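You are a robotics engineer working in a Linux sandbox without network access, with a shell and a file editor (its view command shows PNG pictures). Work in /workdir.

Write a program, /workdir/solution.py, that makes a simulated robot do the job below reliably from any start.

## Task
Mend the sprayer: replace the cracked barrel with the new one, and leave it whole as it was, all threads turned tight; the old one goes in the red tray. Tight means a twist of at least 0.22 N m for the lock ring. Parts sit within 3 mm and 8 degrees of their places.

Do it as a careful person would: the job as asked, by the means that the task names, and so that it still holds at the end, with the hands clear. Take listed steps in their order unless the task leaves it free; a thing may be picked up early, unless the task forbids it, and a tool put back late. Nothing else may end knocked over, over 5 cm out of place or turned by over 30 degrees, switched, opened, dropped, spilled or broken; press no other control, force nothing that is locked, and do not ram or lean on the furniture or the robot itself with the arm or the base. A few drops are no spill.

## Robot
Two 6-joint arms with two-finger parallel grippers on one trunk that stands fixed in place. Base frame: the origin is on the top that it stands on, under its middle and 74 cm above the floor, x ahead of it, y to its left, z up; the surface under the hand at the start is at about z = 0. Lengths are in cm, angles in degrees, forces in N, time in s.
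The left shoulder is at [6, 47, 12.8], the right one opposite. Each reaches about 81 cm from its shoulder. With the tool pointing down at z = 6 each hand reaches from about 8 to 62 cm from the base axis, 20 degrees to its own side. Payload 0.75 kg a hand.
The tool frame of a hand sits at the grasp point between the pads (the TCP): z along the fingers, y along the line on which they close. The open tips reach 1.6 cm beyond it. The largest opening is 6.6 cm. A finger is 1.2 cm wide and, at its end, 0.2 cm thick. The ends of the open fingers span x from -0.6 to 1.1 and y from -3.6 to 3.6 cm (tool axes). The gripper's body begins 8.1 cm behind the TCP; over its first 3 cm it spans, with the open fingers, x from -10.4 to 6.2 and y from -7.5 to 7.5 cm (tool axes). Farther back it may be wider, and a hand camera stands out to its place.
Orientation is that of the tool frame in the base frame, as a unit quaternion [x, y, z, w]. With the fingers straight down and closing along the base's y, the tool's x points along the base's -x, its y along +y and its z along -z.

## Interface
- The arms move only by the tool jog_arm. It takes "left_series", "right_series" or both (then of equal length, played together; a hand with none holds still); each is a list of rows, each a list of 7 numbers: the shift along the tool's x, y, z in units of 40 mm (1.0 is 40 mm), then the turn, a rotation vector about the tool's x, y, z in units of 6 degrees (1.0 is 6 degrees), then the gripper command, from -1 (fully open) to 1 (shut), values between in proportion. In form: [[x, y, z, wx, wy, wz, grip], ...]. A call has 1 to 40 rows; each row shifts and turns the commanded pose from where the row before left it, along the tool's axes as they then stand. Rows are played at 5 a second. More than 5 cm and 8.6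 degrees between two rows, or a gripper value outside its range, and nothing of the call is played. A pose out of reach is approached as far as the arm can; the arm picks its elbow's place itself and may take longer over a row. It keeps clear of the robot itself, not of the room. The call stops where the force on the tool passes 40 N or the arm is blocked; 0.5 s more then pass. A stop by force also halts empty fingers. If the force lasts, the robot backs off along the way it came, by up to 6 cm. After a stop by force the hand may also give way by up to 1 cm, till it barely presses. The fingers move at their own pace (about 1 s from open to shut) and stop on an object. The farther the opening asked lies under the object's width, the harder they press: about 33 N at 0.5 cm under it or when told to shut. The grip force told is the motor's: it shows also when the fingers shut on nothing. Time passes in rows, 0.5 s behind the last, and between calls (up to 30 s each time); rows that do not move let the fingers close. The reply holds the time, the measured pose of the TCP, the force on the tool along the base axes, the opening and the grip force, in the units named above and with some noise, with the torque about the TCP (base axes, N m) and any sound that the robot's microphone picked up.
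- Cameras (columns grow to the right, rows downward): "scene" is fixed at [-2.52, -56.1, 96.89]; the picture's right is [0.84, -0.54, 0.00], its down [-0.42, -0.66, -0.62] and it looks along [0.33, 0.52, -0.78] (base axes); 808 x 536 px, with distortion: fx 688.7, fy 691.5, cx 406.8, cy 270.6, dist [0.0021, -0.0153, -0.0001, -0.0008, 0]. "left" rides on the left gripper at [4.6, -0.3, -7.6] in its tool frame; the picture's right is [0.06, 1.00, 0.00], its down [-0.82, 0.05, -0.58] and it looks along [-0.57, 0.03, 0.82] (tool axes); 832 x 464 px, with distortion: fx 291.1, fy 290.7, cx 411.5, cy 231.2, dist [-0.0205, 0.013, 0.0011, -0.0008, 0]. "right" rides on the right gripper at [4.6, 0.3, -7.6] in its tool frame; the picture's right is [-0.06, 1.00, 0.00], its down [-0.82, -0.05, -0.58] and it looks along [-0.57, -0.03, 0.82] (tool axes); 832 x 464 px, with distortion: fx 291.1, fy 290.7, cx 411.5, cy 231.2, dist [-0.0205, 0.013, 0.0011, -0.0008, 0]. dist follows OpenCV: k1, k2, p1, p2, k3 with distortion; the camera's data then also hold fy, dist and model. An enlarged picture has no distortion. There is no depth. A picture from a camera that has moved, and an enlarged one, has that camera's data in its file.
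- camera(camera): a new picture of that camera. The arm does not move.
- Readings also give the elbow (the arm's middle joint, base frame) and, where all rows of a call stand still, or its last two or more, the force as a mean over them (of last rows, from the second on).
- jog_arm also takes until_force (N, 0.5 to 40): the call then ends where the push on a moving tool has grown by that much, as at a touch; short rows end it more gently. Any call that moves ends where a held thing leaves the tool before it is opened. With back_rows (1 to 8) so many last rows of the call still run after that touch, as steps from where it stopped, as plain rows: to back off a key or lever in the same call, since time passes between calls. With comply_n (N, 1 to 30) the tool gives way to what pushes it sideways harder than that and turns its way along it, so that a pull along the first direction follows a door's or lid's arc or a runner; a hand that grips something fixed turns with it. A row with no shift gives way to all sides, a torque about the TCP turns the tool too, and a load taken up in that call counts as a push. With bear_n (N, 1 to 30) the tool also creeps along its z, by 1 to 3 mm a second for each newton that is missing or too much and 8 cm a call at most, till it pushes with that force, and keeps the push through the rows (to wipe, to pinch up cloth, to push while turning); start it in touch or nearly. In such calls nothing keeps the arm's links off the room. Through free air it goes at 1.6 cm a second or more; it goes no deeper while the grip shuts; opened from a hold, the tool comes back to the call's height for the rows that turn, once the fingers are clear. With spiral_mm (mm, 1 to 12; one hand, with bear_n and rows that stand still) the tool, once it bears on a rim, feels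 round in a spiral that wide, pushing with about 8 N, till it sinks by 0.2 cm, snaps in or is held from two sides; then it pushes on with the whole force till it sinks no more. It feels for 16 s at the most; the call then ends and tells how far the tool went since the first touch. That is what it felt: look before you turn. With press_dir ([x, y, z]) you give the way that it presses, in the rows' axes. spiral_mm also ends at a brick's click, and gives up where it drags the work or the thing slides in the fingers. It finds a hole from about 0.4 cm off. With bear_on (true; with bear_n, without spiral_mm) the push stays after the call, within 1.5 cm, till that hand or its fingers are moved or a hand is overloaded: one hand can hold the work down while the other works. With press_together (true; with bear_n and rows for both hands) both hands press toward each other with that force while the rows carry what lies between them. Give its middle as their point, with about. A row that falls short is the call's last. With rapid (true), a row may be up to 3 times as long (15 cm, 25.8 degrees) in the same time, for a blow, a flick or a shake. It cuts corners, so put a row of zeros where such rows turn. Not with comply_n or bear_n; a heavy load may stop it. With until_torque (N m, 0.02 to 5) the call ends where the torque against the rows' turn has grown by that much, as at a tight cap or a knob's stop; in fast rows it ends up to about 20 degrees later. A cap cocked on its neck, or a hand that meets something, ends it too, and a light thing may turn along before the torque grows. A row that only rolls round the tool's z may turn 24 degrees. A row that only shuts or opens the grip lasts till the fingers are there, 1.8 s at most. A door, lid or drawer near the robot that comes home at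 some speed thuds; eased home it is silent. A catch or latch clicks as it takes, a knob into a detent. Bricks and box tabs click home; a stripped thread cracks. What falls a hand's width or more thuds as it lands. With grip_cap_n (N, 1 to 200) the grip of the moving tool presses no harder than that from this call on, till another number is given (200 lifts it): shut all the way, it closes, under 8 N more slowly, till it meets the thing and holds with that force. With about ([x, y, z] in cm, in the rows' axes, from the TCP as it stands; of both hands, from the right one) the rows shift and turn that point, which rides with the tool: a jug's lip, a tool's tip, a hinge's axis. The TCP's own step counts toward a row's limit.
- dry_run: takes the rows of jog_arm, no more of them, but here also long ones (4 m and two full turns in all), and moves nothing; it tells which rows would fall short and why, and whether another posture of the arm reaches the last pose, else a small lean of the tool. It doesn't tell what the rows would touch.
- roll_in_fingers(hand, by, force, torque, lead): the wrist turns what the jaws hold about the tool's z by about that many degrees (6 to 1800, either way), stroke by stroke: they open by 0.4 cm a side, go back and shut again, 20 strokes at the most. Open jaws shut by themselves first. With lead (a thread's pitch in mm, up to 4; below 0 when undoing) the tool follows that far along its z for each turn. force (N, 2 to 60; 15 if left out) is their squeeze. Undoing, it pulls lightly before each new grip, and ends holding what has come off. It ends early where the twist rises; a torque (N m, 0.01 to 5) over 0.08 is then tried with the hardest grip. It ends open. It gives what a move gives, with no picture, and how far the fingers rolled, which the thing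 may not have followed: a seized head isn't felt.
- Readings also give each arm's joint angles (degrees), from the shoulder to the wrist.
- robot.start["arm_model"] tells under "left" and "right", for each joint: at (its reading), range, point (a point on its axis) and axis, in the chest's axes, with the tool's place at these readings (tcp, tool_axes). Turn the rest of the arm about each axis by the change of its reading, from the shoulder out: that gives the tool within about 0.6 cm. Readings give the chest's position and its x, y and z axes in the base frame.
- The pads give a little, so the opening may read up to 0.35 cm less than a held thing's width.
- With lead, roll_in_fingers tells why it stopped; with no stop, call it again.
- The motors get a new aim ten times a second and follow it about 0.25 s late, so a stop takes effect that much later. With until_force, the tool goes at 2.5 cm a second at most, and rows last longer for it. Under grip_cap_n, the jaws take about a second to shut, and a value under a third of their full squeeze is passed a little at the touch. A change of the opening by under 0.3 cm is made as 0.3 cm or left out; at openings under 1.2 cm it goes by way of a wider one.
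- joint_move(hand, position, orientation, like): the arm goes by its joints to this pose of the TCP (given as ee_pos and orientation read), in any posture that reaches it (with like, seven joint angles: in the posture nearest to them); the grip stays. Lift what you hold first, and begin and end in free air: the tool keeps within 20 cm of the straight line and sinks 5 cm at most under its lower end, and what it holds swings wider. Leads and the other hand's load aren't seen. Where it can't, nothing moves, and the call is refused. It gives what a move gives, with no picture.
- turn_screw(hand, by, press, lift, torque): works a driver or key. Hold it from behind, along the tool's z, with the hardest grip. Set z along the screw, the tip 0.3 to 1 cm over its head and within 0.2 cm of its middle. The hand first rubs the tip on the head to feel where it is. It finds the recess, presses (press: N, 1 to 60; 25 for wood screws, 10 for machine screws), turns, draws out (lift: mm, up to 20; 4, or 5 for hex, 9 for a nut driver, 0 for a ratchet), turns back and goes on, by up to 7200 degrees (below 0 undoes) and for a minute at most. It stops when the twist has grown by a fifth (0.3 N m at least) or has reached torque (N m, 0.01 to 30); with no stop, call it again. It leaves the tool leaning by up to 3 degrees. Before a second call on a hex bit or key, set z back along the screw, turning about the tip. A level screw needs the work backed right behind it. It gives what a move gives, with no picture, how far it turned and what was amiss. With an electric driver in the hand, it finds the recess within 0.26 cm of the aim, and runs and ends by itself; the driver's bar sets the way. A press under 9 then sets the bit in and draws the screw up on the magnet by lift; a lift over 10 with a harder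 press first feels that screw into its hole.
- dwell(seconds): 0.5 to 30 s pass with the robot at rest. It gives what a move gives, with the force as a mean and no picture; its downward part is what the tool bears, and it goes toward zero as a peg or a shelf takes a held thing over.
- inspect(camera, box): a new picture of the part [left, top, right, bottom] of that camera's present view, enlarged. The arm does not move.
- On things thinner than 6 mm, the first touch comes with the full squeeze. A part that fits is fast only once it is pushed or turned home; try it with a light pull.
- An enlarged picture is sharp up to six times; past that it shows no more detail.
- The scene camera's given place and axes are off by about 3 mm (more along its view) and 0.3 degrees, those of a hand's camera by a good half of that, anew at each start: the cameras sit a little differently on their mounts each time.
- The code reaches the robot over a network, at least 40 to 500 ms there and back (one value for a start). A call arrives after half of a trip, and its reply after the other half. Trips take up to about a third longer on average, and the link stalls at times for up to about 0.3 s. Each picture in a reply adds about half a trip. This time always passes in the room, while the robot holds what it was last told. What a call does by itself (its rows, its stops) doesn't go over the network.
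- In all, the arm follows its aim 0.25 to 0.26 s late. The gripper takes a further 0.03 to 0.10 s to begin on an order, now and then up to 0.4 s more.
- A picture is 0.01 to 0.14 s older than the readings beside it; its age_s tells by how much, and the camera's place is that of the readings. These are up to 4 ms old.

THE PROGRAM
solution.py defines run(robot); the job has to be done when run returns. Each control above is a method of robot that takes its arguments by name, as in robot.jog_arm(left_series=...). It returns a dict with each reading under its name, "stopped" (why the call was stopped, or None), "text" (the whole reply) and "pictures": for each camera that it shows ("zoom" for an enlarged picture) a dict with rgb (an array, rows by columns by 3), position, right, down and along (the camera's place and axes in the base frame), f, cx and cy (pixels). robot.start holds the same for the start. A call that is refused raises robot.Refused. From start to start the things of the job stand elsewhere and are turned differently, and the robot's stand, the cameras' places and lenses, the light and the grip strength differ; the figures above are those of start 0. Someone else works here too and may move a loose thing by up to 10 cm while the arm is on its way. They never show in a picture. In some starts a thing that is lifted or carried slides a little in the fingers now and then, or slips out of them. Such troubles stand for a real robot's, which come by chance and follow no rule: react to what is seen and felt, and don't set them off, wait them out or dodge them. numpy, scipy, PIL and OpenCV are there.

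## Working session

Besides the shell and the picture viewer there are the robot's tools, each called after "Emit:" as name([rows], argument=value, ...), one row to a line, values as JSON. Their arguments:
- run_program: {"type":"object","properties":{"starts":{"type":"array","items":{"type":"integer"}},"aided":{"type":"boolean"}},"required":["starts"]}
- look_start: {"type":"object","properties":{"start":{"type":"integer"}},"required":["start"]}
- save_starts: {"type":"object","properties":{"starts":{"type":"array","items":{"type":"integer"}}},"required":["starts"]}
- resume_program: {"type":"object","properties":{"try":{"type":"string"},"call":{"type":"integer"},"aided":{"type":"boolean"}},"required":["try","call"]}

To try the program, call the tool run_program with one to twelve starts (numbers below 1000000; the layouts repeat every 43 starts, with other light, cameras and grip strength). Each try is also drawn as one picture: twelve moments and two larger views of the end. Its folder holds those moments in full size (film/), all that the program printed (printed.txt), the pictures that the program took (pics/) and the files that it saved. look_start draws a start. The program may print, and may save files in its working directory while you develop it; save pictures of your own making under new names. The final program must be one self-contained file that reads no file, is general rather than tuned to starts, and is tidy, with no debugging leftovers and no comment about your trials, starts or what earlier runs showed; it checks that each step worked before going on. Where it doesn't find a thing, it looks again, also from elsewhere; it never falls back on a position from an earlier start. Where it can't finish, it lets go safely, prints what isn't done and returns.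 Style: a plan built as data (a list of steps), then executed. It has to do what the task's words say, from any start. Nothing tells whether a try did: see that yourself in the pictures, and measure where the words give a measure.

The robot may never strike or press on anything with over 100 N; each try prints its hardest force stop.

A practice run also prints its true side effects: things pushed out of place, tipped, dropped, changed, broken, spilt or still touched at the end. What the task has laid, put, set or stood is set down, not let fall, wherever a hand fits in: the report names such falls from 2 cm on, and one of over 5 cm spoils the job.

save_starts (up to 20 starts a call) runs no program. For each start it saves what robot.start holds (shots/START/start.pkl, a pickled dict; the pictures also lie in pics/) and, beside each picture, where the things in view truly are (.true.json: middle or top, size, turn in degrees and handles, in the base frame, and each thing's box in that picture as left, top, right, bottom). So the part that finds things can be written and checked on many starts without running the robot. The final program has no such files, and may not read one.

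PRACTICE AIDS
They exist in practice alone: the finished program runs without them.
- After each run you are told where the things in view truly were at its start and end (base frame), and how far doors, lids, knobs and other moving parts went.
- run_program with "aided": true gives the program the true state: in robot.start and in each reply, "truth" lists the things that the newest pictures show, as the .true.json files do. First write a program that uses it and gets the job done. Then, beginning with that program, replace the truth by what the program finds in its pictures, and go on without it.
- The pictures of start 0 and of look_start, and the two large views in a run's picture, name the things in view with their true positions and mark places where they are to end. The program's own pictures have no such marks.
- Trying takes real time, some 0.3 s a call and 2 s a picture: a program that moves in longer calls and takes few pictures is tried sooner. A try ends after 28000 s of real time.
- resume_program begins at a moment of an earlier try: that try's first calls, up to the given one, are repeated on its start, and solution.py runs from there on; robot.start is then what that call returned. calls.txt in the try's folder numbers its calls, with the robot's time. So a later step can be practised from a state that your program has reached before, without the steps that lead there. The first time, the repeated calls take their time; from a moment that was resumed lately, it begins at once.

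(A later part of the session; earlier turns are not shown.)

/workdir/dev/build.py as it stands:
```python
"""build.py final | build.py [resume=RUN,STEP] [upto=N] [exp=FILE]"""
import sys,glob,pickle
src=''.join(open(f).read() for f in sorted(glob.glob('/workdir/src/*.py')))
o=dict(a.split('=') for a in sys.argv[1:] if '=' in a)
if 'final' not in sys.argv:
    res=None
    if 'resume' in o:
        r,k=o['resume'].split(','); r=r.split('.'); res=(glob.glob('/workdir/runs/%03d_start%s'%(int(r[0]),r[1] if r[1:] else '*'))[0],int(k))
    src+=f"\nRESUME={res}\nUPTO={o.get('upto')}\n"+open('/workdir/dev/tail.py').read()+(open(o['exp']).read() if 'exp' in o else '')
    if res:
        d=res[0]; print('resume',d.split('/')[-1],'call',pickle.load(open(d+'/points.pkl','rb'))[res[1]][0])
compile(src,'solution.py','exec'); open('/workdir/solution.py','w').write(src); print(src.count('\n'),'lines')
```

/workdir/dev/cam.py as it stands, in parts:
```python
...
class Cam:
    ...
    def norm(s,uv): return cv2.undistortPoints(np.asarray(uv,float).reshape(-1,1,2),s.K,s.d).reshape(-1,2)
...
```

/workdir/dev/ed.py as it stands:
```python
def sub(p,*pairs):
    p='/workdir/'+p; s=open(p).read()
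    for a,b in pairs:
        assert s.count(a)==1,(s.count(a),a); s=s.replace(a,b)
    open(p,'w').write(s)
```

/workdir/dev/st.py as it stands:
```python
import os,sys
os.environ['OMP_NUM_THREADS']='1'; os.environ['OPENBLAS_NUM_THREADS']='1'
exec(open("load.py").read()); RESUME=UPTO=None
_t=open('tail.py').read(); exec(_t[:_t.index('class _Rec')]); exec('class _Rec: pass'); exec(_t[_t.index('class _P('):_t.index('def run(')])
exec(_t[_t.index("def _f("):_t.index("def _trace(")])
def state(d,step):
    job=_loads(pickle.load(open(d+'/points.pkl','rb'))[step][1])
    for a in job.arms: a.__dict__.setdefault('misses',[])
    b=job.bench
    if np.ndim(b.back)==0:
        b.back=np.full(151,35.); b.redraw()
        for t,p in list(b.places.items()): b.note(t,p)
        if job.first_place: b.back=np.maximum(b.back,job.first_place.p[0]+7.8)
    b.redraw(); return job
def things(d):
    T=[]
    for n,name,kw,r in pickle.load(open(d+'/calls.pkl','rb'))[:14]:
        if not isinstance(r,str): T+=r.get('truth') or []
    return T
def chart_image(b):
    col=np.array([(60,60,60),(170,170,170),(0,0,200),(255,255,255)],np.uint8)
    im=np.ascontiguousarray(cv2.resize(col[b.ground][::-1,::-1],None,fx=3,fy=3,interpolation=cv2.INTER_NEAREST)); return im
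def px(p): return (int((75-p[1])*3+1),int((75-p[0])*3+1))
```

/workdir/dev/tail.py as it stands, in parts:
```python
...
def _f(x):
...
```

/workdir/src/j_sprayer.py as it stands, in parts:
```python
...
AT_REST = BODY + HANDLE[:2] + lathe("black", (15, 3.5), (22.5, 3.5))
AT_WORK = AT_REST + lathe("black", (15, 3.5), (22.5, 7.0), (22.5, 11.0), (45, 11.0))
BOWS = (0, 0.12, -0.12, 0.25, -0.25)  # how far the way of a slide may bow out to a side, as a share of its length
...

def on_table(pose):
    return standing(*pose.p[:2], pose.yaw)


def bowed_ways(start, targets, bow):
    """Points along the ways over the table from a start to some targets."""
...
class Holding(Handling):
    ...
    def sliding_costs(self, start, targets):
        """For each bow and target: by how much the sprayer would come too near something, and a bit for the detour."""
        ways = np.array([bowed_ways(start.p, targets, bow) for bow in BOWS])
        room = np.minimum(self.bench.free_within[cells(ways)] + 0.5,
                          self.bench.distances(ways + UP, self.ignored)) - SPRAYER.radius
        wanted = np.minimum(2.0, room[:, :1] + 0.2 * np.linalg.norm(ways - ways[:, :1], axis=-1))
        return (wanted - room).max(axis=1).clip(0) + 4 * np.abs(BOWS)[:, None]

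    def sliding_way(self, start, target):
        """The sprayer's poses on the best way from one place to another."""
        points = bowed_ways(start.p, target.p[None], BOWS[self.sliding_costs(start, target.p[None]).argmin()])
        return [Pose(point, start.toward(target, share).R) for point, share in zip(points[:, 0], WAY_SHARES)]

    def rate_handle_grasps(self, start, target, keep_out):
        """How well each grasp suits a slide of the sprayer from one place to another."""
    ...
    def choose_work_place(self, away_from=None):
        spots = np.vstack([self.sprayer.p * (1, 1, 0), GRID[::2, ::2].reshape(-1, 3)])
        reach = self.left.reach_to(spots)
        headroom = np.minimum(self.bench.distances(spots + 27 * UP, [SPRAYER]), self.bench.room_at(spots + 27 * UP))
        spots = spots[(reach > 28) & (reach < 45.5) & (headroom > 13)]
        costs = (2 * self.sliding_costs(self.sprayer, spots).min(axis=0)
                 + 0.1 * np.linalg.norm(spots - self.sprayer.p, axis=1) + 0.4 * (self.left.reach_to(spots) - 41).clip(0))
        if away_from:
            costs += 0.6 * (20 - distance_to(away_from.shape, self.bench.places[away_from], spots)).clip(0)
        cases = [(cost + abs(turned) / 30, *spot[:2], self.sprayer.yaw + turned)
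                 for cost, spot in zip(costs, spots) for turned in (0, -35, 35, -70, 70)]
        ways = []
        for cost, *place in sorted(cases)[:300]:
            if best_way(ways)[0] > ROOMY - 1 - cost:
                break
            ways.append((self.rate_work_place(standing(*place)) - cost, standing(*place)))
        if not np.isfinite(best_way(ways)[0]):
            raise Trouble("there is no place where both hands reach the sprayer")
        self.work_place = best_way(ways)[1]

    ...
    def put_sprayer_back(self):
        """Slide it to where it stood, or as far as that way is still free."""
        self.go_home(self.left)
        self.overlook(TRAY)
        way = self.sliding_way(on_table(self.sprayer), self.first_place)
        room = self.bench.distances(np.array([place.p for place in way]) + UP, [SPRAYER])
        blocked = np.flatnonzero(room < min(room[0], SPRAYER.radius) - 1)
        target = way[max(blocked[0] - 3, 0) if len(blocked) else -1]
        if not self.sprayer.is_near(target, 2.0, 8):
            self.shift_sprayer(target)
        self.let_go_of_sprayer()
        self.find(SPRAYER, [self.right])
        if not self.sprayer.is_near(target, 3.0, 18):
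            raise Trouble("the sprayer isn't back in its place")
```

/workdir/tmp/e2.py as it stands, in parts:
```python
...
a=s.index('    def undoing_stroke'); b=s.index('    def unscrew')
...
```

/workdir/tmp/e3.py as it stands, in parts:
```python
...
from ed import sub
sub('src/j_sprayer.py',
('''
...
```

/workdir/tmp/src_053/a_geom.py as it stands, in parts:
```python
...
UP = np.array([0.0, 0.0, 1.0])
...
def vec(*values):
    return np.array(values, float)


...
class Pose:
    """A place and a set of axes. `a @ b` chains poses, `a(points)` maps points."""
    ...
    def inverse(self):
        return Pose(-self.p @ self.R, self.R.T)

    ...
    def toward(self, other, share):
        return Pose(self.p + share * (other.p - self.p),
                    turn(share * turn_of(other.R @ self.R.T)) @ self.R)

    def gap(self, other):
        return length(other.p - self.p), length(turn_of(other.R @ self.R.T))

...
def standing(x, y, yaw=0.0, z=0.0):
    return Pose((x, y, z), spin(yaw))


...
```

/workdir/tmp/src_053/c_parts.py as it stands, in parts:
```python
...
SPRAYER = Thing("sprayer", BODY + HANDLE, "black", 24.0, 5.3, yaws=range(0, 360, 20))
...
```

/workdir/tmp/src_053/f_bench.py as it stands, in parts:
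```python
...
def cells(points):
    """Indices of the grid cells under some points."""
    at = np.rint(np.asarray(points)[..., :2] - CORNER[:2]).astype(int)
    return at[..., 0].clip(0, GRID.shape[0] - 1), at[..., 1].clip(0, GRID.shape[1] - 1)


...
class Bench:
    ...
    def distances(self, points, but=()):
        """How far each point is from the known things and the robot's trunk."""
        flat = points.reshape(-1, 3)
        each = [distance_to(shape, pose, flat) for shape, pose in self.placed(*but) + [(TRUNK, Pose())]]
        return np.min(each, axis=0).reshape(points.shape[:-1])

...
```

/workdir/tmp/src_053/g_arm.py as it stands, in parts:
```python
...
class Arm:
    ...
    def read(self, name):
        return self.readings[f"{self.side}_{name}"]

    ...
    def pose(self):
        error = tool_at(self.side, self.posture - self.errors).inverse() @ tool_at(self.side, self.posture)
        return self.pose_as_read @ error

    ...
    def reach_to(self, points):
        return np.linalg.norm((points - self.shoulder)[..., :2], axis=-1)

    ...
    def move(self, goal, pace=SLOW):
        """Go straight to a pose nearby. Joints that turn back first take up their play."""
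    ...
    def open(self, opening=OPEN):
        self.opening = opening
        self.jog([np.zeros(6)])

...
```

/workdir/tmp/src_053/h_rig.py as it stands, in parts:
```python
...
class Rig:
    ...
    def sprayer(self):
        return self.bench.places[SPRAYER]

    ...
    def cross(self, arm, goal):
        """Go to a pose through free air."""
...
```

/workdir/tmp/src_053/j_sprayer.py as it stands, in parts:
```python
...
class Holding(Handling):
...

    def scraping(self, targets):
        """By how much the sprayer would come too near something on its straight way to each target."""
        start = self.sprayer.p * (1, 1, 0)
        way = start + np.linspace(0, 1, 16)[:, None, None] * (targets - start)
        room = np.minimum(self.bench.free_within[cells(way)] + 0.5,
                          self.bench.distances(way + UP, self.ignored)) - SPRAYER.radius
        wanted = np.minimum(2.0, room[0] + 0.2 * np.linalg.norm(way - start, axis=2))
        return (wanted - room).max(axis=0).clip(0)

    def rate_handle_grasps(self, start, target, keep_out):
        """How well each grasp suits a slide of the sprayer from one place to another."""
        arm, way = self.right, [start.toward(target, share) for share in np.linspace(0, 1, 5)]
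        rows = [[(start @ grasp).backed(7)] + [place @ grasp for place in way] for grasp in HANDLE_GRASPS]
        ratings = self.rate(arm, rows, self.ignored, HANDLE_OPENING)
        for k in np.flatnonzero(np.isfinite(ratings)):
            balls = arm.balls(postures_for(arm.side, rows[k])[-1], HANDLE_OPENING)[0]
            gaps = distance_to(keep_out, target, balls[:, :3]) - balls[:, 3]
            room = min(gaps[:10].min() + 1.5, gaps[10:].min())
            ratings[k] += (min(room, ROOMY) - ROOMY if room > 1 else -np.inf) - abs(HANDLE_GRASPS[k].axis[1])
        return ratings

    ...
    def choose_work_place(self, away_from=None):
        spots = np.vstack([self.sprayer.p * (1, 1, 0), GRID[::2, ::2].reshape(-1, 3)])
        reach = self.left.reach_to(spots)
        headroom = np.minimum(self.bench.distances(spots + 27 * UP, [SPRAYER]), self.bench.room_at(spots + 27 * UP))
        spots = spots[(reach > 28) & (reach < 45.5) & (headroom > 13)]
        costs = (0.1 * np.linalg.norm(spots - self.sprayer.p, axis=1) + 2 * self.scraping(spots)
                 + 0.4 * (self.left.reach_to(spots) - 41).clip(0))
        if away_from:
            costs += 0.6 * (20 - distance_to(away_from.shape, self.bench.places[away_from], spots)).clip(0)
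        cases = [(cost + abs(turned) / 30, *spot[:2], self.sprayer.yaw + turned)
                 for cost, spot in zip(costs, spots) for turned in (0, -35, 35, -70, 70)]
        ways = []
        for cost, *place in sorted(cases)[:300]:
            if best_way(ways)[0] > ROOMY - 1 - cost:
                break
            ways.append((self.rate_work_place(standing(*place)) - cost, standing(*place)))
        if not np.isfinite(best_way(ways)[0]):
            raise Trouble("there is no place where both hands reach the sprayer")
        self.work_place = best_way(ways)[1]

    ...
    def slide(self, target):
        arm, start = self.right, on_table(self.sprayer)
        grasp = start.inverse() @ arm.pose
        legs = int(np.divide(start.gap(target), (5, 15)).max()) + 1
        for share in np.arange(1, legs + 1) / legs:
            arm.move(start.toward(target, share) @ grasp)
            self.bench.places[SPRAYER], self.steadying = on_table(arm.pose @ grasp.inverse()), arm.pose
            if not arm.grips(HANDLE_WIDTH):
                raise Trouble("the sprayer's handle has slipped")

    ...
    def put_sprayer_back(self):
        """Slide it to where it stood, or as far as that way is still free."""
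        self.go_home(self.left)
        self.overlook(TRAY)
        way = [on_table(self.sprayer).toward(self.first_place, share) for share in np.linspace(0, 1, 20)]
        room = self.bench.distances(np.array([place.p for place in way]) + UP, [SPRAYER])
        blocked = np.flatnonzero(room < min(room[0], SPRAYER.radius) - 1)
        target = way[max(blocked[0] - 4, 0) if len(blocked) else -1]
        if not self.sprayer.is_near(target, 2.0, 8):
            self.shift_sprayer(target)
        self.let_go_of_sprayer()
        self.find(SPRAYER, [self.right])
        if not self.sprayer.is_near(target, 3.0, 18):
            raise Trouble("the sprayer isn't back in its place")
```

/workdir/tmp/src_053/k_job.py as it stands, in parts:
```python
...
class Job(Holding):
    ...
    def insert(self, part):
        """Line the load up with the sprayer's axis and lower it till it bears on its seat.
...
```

```bash
cd /workdir; python3 - <<'E'
import sys; sys.path.insert(0,'dev')
from ed import sub
sub('src/j_sprayer.py',('''        reach = self.left.reach_to(spots)
        headroom''','''        reach = self.left.reach_to(spots)
        headroom'''),
('''        costs = (2 * self.sliding_costs(self.sprayer, spots).min(axis=0)
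                 + 0.1 * np.linalg.norm(spots - self.sprayer.p, axis=1) + 0.4 * (self.left.reach_to(spots) - 41).clip(0))
''','''        costs = 0.1 * np.linalg.norm(spots - self.sprayer.p, axis=1) + 0.4 * (self.left.reach_to(spots) - 41).clip(0)
        costs += 2 * self.sliding_costs(self.sprayer, spots).min(axis=0)
'''))
E
cd dev; cat > bows.py <<'E'
exec(open('st.py').read())
import glob,re,time
seen={}
for d in sorted(glob.glob('../runs/0[345][0-9]_start*')):
    if int(d[8:11]) in (35,36,37,43,45,47,53) and os.path.exists(d+'/points.pkl'): seen[int(d.split('start')[1])%43]=d
for k in sorted(seen)[int(sys.argv[1])::2]:
    d=seen[k]; job=state(d,3); t=time.time(); job.choose_work_place(); t=time.time()-t
    old=re.findall(r'work place <(\[.*?\] y\S+)',open(d+'/trace.txt').read())[1]
    c=job.sliding_costs(job.sprayer,job.work_place.p[None])[:,0]
    way=job.sliding_way(job.sprayer,job.work_place); P=np.array([w.p for w in way])
    room=job.bench.distances(P+UP,[SPRAYER]).min()-5.3
    j2=state(d,13); c2=j2.sliding_costs(j2.sprayer,j2.first_place.p[None])[:,0]
    print(k,d[8:],'old',old,'new',_f(job.work_place),'bow',BOWS[c.argmin()],c.round(1),'room %.1f'%room,'rate %.1f'%job.rate_handle_grasps(job.sprayer,job.work_place,AT_WORK).max(),'%.0fs'%t,'| back',BOWS[c2.argmin()],c2.round(1),'%.1f'%j2.rate_handle_grasps(j2.sprayer,j2.first_place,AT_REST).max(),flush=True)
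E
(python3 bows.py 0 > ../tmp/b0.txt 2>&1 & python3 bows.py 1 > ../tmp/b1.txt 2>&1; wait); sort -n ../tmp/b0.txt ../tmp/b1.txt
```

```text
    j2=state(d,13); c2=j2.sliding_costs(j2.sprayer,j2.first_place.p[None])[:,0]
  File "/workdir/dev/bows.py", line 12, in <module>
  File "<string>", line 7, in state
0 047_start258 old [28. 13.  0.] y-76 new <[28. 13.  0.] y-76 t0.0> bow 0 [0.  0.5 0.5 1.  1. ] room 8.9 rate 1.0 2s | back 0 [0.  0.5 0.5 1.  1. ] 2.9
KeyError: 13
Traceback (most recent call last):
1 047_start259 old [24. 11.  0.] y-67 new <[24. 11.  0.] y-67 t0.0> bow 0 [0.  0.5 0.5 1.  1. ] room 9.3 rate 1.0 2s | back 0 [0.  0.5 0.5 1.  1. ] 2.9
2 047_start260 old [38. 21.  0.] y-82 new <[38. 21.  0.] y-82 t0.0> bow 0 [0.  0.5 0.5 2.7 3.8] room 6.0 rate 1.8 0s | back -0.12 [6.8 7.3 6.3 7.8 6.8] 2.5
3 047_start261 old [22.  9.  0.] y-83 new <[22.  9.  0.] y-83 t0.0> bow 0 [0.  0.5 0.5 1.  1.3] room 3.0 rate 0.9 1s | back 0 [0.  0.5 0.5 1.3 1. ] 2.8
4 047_start262 old [14.  7.  0.] y-69 new <[14.  7.  0.] y-69 t0.0> bow 0 [0.  0.5 1.9 1.  4.8] room 2.6 rate 1.0 1s | back 0 [0.  2.1 0.5 4.9 1. ] 2.8
6 047_start264 old [12.  7.  0.] y-86 new <[12.  7.  0.] y-86 t0.0> bow 0 [0.  0.5 0.5 1.2 1.5] room 3.4 rate 1.9 0s | back 0 [0.  0.5 0.5 1.4 1.4] 2.6
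8 047_start266 old [22.  9.  0.] y-85 new <[22.  9.  0.] y-85 t0.0> bow 0 [0.  0.5 0.5 1.  1. ] room 5.7 rate 0.8 2s | back 0 [0.  0.5 0.5 1.  1.7] 2.8
10 047_start268 old [26. 11.  0.] y-65 new <[26. 11.  0.] y-65 t0.0> bow 0 [0.1 1.3 0.5 2.8 1. ] room 3.8 rate 1.0 0s | back 0 [0.1 0.5 1.3 1.  2.8] 2.8
12 053_start270 old [16.  3.  0.] y-114 new <[16.  3.  0.] y-114 t0.0> bow 0 [0.1 0.5 1.6 1.  3.6] room 1.9 rate 2.1 1s | back 0 [0.  0.6 0.5 2.1 1. ] 2.8
14 053_start272 old [22.  9.  0.] y-96 new <[22.  9.  0.] y-96 t0.0> bow 0 [0.  0.5 0.5 1.  1. ] room 3.2 rate 0.6 2s | back 0 [0.  0.5 0.5 1.  1. ] 2.6
16 053_start274 old [32. 15.  0.] y-135 new <[32. 15.  0.] y-135 t0.0> bow 0 [0.  0.5 0.5 1.  1. ] room 2.2 rate -0.7 9s | back 0 [0.  0.5 0.5 1.  1. ] 3.0
18 053_start276 old [22.  5.  0.] y-99 new <[22.  5.  0.] y-99 t0.0> bow 0 [1.2 1.6 1.6 2.2 2.2] room 0.8 rate 0.4 0s | back 0 [0.  0.5 0.5 1.  1. ] 2.6
20 053_start278 old [10.  5.  0.] y-97 new <[16.  9.  0.] y-132 t0.0> bow 0 [0.  0.5 0.6 1.  2. ] room 2.1 rate -0.6 5s | back 0.12 [6.8 5.3 7.3 7.8 7.8] 2.4
22 053_start280 old [26. 11.  0.] y-124 new <[26. 11.  0.] y-124 t0.0> bow 0 [0.  0.5 0.5 1.  1. ] room 5.4 rate 2.1 0s | back 0 [0.  0.5 0.5 1.  1. ] 2.7
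24 036_start110 old [24. 11.  0.] y-110 new <[24. 11.  0.] y-110 t0.0> bow 0 [0.  0.5 0.5 1.  1. ] room 4.6 rate 1.0 2s | back 0 [0.  0.5 0.5 1.  1. ] 2.5
26 036_start112 old [12.  7.  0.] y-99 new <[12.  5.  0.] y-99 t0.0> bow 0 [0.  0.5 1.8 2.1 4. ] room 2.0 rate 0.4 1s | back 0 [1.8 2.6 3.7 4.9 5.8] 2.4
28 036_start114 old [24.  7.  0.] y-113 new <[24.  7.  0.] y-113 t0.0> bow 0 [0.  0.5 0.5 1.  1. ] room 2.3 rate 1.3 0s | back 0 [0.  0.5 0.5 1.  1. ] 2.5
30 045_start245 old [16.  3.  0.] y-93 new <[16.  3.  0.] y-93 t0.0> bow 0 [1.9 2.4 2.4 2.9 2.9] room 0.1 rate 0.4 0s | back 0 [0.  0.5 0.5 1.  1. ] 2.6
```

```bash
cd /workdir/dev; sed -i "s/and os.path.exists(d+'\/points.pkl')/and os.path.exists(d+'\/points.pkl') and 13 in pickle.load(open(d+'\/points.pkl','rb'))/" bows.py; python3 bows.py 1 | tail -14; cat > ch.py <<'E'
exec(open('st.py').read())
ims=[]
for d in sys.argv[1:]:
    j=state('../runs/'+d,13); im=chart_image(j.bench)
    for w in j.sliding_way(on_table(j.sprayer),j.first_place): cv2.circle(im,px(w.p),2,(0,255,0),-1)
    cv2.circle(im,px(j.first_place.p),16,(0,255,0),1)
    for y in range(151): cv2.circle(im,px((j.bench.back[y],y-75)),1,(255,0,0),-1)
    ims.append(im)
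cv2.imwrite('../tmp/a.png',np.hstack(ims))
E
python3 ch.py 047_start260 053_start278 036_start112
```

```text
5 043_start220 old [28. 13.  0.] y-83 new <[28. 13.  0.] y-83 t0.0> bow 0 [0.  0.5 0.5 1.  1. ] room 4.6 rate 0.9 2s | back 0 [0.  0.5 0.5 1.  1. ] 2.9
7 047_start265 old [20.  9.  0.] y-89 new <[20.  9.  0.] y-89 t0.0> bow 0 [0.  0.5 0.5 1.  1. ] room 11.0 rate 1.7 1s | back 0 [0.  0.5 0.5 1.  1. ] 2.7
9 047_start267 old [26. 11.  0.] y-99 new <[26. 11.  0.] y-99 t0.0> bow 0 [0.  0.5 0.5 1.  1. ] room 10.0 rate 1.4 1s | back 0 [0.  0.5 0.5 1.  1. ] 2.5
11 047_start269 old [12.  7.  0.] y-77 new <[14.  7.  0.] y-77 t0.0> bow 0 [0.1 0.5 2.2 2.4 4.8] room 3.4 rate 0.8 1s | back 0 [0.1 2.2 0.5 5.  3. ] 2.6
13 053_start271 old [28. 13.  0.] y-100 new <[28. 13.  0.] y-100 t0.0> bow 0 [0.  0.5 0.5 1.  1. ] room 5.6 rate 1.7 0s | back 0 [0.  0.5 0.5 1.  1. ] 2.8
15 053_start273 old [14.  7.  0.] y-53 new <[14.  7.  0.] y-53 t0.0> bow 0 [0.  0.5 0.5 1.  1. ] room 4.3 rate -inf 6s | back 0 [0.  0.5 0.5 1.  1. ] 2.8
17 053_start275 old [26. 11.  0.] y-118 new <[26. 11.  0.] y-118 t0.0> bow 0 [0.  0.5 0.5 1.  1. ] room 5.5 rate 1.4 1s | back 0 [0.  0.5 0.5 1.  1. ] 2.6
19 053_start277 old [28. 13.  0.] y-99 new <[28. 13.  0.] y-99 t0.0> bow 0 [0.  0.5 0.5 1.  1. ] room 5.1 rate 0.7 3s | back 0 [0.  0.5 0.5 1.  1. ] 2.8
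21 053_start279 old [12.  5.  0.] y-88 new <[34. 23.  0.] y-88 t0.0> bow -0.25 [7.3 7.8 6.4 8.3 2.2] room 0.8 rate -0.2 1s | back 0 [1.  1.4 1.6 2.7 2.8] 2.6
23 053_start281 old [26. 11.  0.] y-112 new <[26. 11.  0.] y-112 t0.0> bow 0 [0.  0.5 0.5 1.  1. ] room 6.8 rate 1.6 1s | back 0 [0.  0.5 0.5 1.  1. ] 2.5
25 036_start111 old [14.  3.  0.] y-101 new <[16.  3.  0.] y-101 t0.0> bow 0 [0.  0.5 0.5 1.  1. ] room 2.9 rate 0.3 1s | back 0 [0.  0.5 0.5 1.  1. ] 2.4
27 045_start242 old [28. 13.  0.] y-20 new <[28. 13.  0.] y-20 t0.0> bow 0 [0.  0.5 0.5 1.  1. ] room 5.7 rate -1.2 7s | back 0 [0.  0.5 0.5 1.  1. ] 1.2
29 036_start115 old [26. 11.  0.] y-91 new <[26. 11.  0.] y-91 t0.0> bow 0 [0.  0.5 0.5 1.  1. ] room 4.5 rate 0.8 1s | back 0 [0.  0.5 0.5 1.  1. ] 2.9
31 037_start160 old [23.29 12.63  0.  ] y-64 new <[23.29 12.63  0.  ] y-64 t0.0> bow 0 [0.  0.5 0.5 1.  1. ] room 7.5 rate 2.6 0s | back 0 [0.  0.5 0.5 1.  1. ] 2.9
```

View /workdir/tmp/a.png

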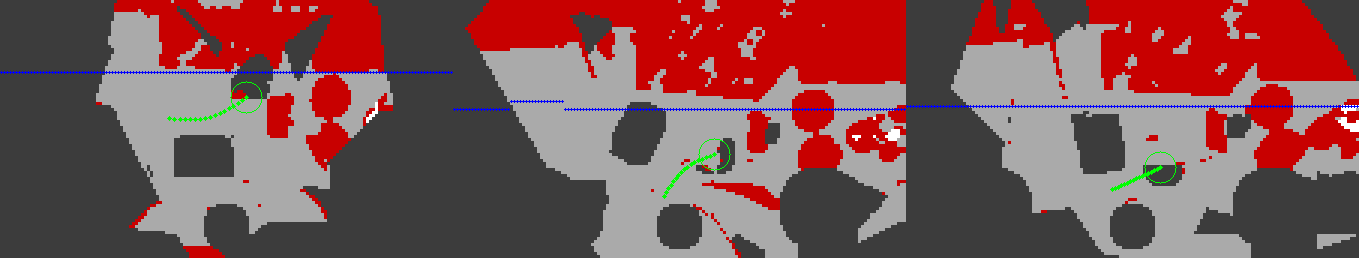

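```bash
cd /workdir; cp tmp/src_053/j_sprayer.py src/j_sprayer.py; cat > tmp/e3.py <<'E'
import sys; sys.path.insert(0,'dev')
from ed import sub
sub('src/j_sprayer.py',
('''

def on_table(pose):
    return standing(*pose.p[:2], pose.yaw)
''','''BOWS = vec(0, 0.12, -0.12, 0.25, -0.25)  # how far the way of a slide may bow out to a side, as a share of its length
WAY_SHARES = np.linspace(0, 1, 17)


def on_table(pose):
    return standing(*pose.p[:2], pose.yaw)


def scraping(ways, distances):
    """By how much the sprayer comes too near something on some ways, given its distances from it along them."""
    room = distances - SPRAYER.radius
    wanted = np.minimum(2.0, room[0] + 0.2 * np.linalg.norm(ways - ways[0], axis=-1))
    return (wanted - room).max(axis=0).clip(0)
'''),
('''    def scraping(self, targets):
        """By how much the sprayer would come too near something on its straight way to each target."""
        start = self.sprayer.p * (1, 1, 0)
        way = start + np.linspace(0, 1, 16)[:, None, None] * (targets - start)
        room = np.minimum(self.bench.free_within[cells(way)] + 0.5,
                          self.bench.distances(way + UP, self.ignored)) - SPRAYER.radius
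        wanted = np.minimum(2.0, room[0] + 0.2 * np.linalg.norm(way - start, axis=2))
        return (wanted - room).max(axis=0).clip(0)
''','''    def sliding_ways(self, start, targets):
        """Points along a way over the table to each target: straight, or bowed round a known thing."""
        shares, ahead = WAY_SHARES[:, None, None, None], targets - start.p
        ways = (start.p + shares * ahead + BOWS[:, None, None] * np.sin(np.pi * shares) * np.cross(UP, ahead))
        to_back = self.bench.back[cells(ways)[1]] - ways[..., 0] + 0.5
        costs = scraping(ways, np.minimum(self.bench.distances(ways + UP, self.ignored), to_back))
        return ways[:, (costs + 4 * np.abs(BOWS)[:, None]).argmin(axis=0), np.arange(len(targets))]

    def sliding_poses(self, start, target):
        points = self.sliding_ways(start, target.p[None])[:, 0]
        return [Pose(point, start.toward(target, share).R) for point, share in zip(points, WAY_SHARES)]
'''),
('''        arm, way = self.right, [start.toward(target, share) for share in np.linspace(0, 1, 5)]
''','''        arm, way = self.right, self.sliding_poses(start, target)[::4]
'''),
('''        costs = (0.1 * np.linalg.norm(spots - self.sprayer.p, axis=1) + 2 * self.scraping(spots)
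''','''        slides = self.sliding_ways(self.sprayer, spots)
        gaps = np.minimum(self.bench.free_within[cells(slides)] + 0.5, self.bench.distances(slides + UP, self.ignored))
        costs = (0.1 * np.linalg.norm(np.diff(slides, axis=0), axis=2).sum(axis=0) + 2 * scraping(slides, gaps)
'''),
('''        grasp = start.inverse() @ arm.pose
        legs = int(np.divide(start.gap(target), (5, 15)).max()) + 1
        for share in np.arange(1, legs + 1) / legs:
            arm.move(start.toward(target, share) @ grasp)
''','''        grasp, way = start.inverse() @ arm.pose, self.sliding_poses(start, target)
        legs = int(np.divide(start.gap(target), (5, 15)).max()) + 1
        for share in np.arange(1, legs + 1) / legs:
            arm.move(way[np.abs(WAY_SHARES - share).argmin()] @ grasp)
'''),
('''        way = [on_table(self.sprayer).toward(self.first_place, share) for share in np.linspace(0, 1, 20)]
''','''        way = self.sliding_poses(on_table(self.sprayer), self.first_place)
'''),
('max(blocked[0] - 4, 0)','max(blocked[0] - 3, 0)'))
sub('src/j_sprayer.py',("ways = (start.p + shares * ahead + BOWS[:, None, None] * np.sin(np.pi * shares) * np.cross(UP, ahead))","ways = start.p + shares * ahead + BOWS[:, None, None] * np.sin(np.pi * shares) * np.cross(UP, ahead)"))
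E
python3 tmp/e3.py; awk 'length>120' src/*.py; cd dev; cat > bows.py <<'E'
exec(open('st.py').read())
import glob,re,time
seen={}
for d in sorted(glob.glob('../runs/0[345][0-9]_start*')):
    if int(d[8:11]) in (35,36,37,43,45,47,53) and os.path.exists(d+'/points.pkl') and 13 in pickle.load(open(d+'/points.pkl','rb')): seen[int(d.split('start')[1])%43]=d
def bow(j,a,b):
    P=np.array([w.p for w in j.sliding_poses(a,b)]); A=b.p-a.p
    return 'bow %.2f room %.1f'%((P[8]-(a.p+b.p)/2)@np.cross(UP,A)/max(A@A,1e-6), j.bench.distances(P+UP,[SPRAYER]).min()-5.3)
for k in sorted(seen)[int(sys.argv[1])::2]:
    d=seen[k]; job=state(d,3); t=time.time(); job.choose_work_place(); t=time.time()-t
    old=re.findall(r'work place <(\[.*?\] y\S+)',open(d+'/trace.txt').read())[1]
    j2=state(d,13)
    print(k,d[8:],'old',old,'new',_f(job.work_place),bow(job,job.sprayer,job.work_place),'rate %.1f'%job.rate_handle_grasps(job.sprayer,job.work_place,AT_WORK).max(),'%.0fs'%t,'| back',bow(j2,j2.sprayer,j2.first_place),'%.1f'%j2.rate_handle_grasps(j2.sprayer,j2.first_place,AT_REST).max(),flush=True)
E
(python3 bows.py 0 > ../tmp/b0.txt 2>&1 & python3 bows.py 1 > ../tmp/b1.txt 2>&1; wait); sort -n ../tmp/b0.txt ../tmp/b1.txt
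```

```text
0 047_start258 old [28. 13.  0.] y-76 new <[28. 13.  0.] y-76 t0.0> bow 0.00 room 8.9 rate 1.0 2s | back bow 0.00 room 11.1 2.9
1 047_start259 old [24. 11.  0.] y-67 new <[24. 11.  0.] y-67 t0.0> bow 0.00 room 9.3 rate 1.0 2s | back bow 0.00 room 12.7 2.9
2 047_start260 old [38. 21.  0.] y-82 new <[38. 21.  0.] y-82 t0.0> bow 0.00 room 6.0 rate 1.8 0s | back bow 0.00 room 3.6 2.5
3 047_start261 old [22.  9.  0.] y-83 new <[22.  9.  0.] y-83 t0.0> bow 0.00 room 3.0 rate 0.9 1s | back bow 0.00 room 3.3 2.8
4 047_start262 old [14.  7.  0.] y-69 new <[14.  7.  0.] y-69 t0.0> bow 0.00 room 2.6 rate 1.1 1s | back bow -0.00 room 2.4 2.8
5 043_start220 old [28. 13.  0.] y-83 new <[28. 13.  0.] y-83 t0.0> bow 0.00 room 4.6 rate 0.9 2s | back bow 0.00 room 4.8 2.9
6 047_start264 old [12.  7.  0.] y-86 new <[12.  7.  0.] y-86 t0.0> bow 0.00 room 3.4 rate 1.9 0s | back bow 0.00 room 2.2 2.5
7 047_start265 old [20.  9.  0.] y-89 new <[20.  9.  0.] y-89 t0.0> bow 0.00 room 11.0 rate 1.7 1s | back bow 0.00 room 10.4 2.7
8 047_start266 old [22.  9.  0.] y-85 new <[22.  9.  0.] y-85 t0.0> bow 0.00 room 5.7 rate 0.8 2s | back bow 0.00 room 8.3 2.8
9 047_start267 old [26. 11.  0.] y-99 new <[26. 11.  0.] y-99 t0.0> bow 0.00 room 10.0 rate 1.4 2s | back bow 0.00 room 10.2 2.5
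10 047_start268 old [26. 11.  0.] y-65 new <[26. 11.  0.] y-65 t0.0> bow 0.00 room 3.8 rate 1.0 0s | back bow 0.00 room 5.2 2.8
11 047_start269 old [12.  7.  0.] y-77 new <[14.  7.  0.] y-77 t0.0> bow 0.00 room 3.4 rate 0.8 1s | back bow -0.00 room 4.3 2.6
12 053_start270 old [16.  3.  0.] y-114 new <[16.  3.  0.] y-114 t0.0> bow 0.00 room 1.9 rate 2.1 1s | back bow -0.00 room 2.1 2.8
13 053_start271 old [28. 13.  0.] y-100 new <[28. 13.  0.] y-100 t0.0> bow 0.00 room 5.6 rate 1.7 1s | back bow 0.00 room 4.7 2.8
14 053_start272 old [22.  9.  0.] y-96 new <[22.  9.  0.] y-96 t0.0> bow 0.00 room 3.2 rate 0.6 2s | back bow 0.00 room 3.5 2.5
15 053_start273 old [14.  7.  0.] y-53 new <[14.  7.  0.] y-53 t0.0> bow 0.00 room 4.3 rate -inf 7s | back bow 0.00 room 3.9 2.8
16 053_start274 old [32. 15.  0.] y-135 new <[32. 15.  0.] y-135 t0.0> bow 0.00 room 2.2 rate -0.6 8s | back bow 0.00 room 1.7 3.0
17 053_start275 old [26. 11.  0.] y-118 new <[26. 11.  0.] y-118 t0.0> bow 0.00 room 5.5 rate 1.4 1s | back bow 0.00 room 6.2 2.6
18 053_start276 old [22.  5.  0.] y-99 new <[22.  5.  0.] y-99 t0.0> bow -0.00 room 0.8 rate 0.5 0s | back bow 0.00 room 0.5 2.6
19 053_start277 old [28. 13.  0.] y-99 new <[28. 13.  0.] y-99 t0.0> bow 0.00 room 5.1 rate 0.6 4s | back bow 0.00 room 6.1 2.8
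20 053_start278 old [10.  5.  0.] y-97 new <[16.  9.  0.] y-132 t0.0> bow 0.00 room 2.1 rate -0.6 5s | back bow -0.00 room 0.6 2.4
21 053_start279 old [12.  5.  0.] y-88 new <[34. 23.  0.] y-88 t0.0> bow -0.25 room 0.8 rate -0.2 1s | back bow 0.00 room 0.9 2.6
22 053_start280 old [26. 11.  0.] y-124 new <[26. 11.  0.] y-124 t0.0> bow 0.00 room 5.4 rate 2.1 0s | back bow 0.00 room 6.5 2.7
23 053_start281 old [26. 11.  0.] y-112 new <[26. 11.  0.] y-112 t0.0> bow 0.00 room 6.8 rate 1.6 1s | back bow 0.00 room 7.4 2.5
24 036_start110 old [24. 11.  0.] y-110 new <[24. 11.  0.] y-110 t0.0> bow 0.00 room 4.6 rate 1.1 2s | back bow 0.00 room 4.7 2.5
25 036_start111 old [14.  3.  0.] y-101 new <[16.  3.  0.] y-101 t0.0> bow 0.00 room 2.9 rate 0.3 1s | back bow 0.00 room 3.0 2.4
26 036_start112 old [12.  7.  0.] y-99 new <[12.  7.  0.] y-99 t0.0> bow 0.12 room 2.1 rate 0.6 0s | back bow -0.12 room 2.2 2.4
27 045_start242 old [28. 13.  0.] y-20 new <[28. 13.  0.] y-20 t0.0> bow 0.00 room 5.7 rate -1.2 8s | back bow 0.00 room 6.0 1.2
28 036_start114 old [24.  7.  0.] y-113 new <[24.  7.  0.] y-113 t0.0> bow 0.00 room 2.3 rate 1.3 1s | back bow 0.00 room 2.2 2.5
29 036_start115 old [26. 11.  0.] y-91 new <[26. 11.  0.] y-91 t0.0> bow 0.00 room 4.5 rate 0.8 1s | back bow 0.00 room 4.3 2.9
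30 045_start245 old [16.  3.  0.] y-93 new <[16.  3.  0.] y-93 t0.0> bow 0.00 room 0.1 rate 0.4 1s | back bow -0.00 room -0.6 2.5
31 037_start160 old [23.29 12.63  0.  ] y-64 new <[23.29 12.63  0.  ] y-64 t0.0> bow 0.00 room 7.5 rate 2.6 0s | back bow 0.00 room 6.5 2.9
```

```bash
cd /workdir/dev; python3 build.py
```

```text
2222 lines
```

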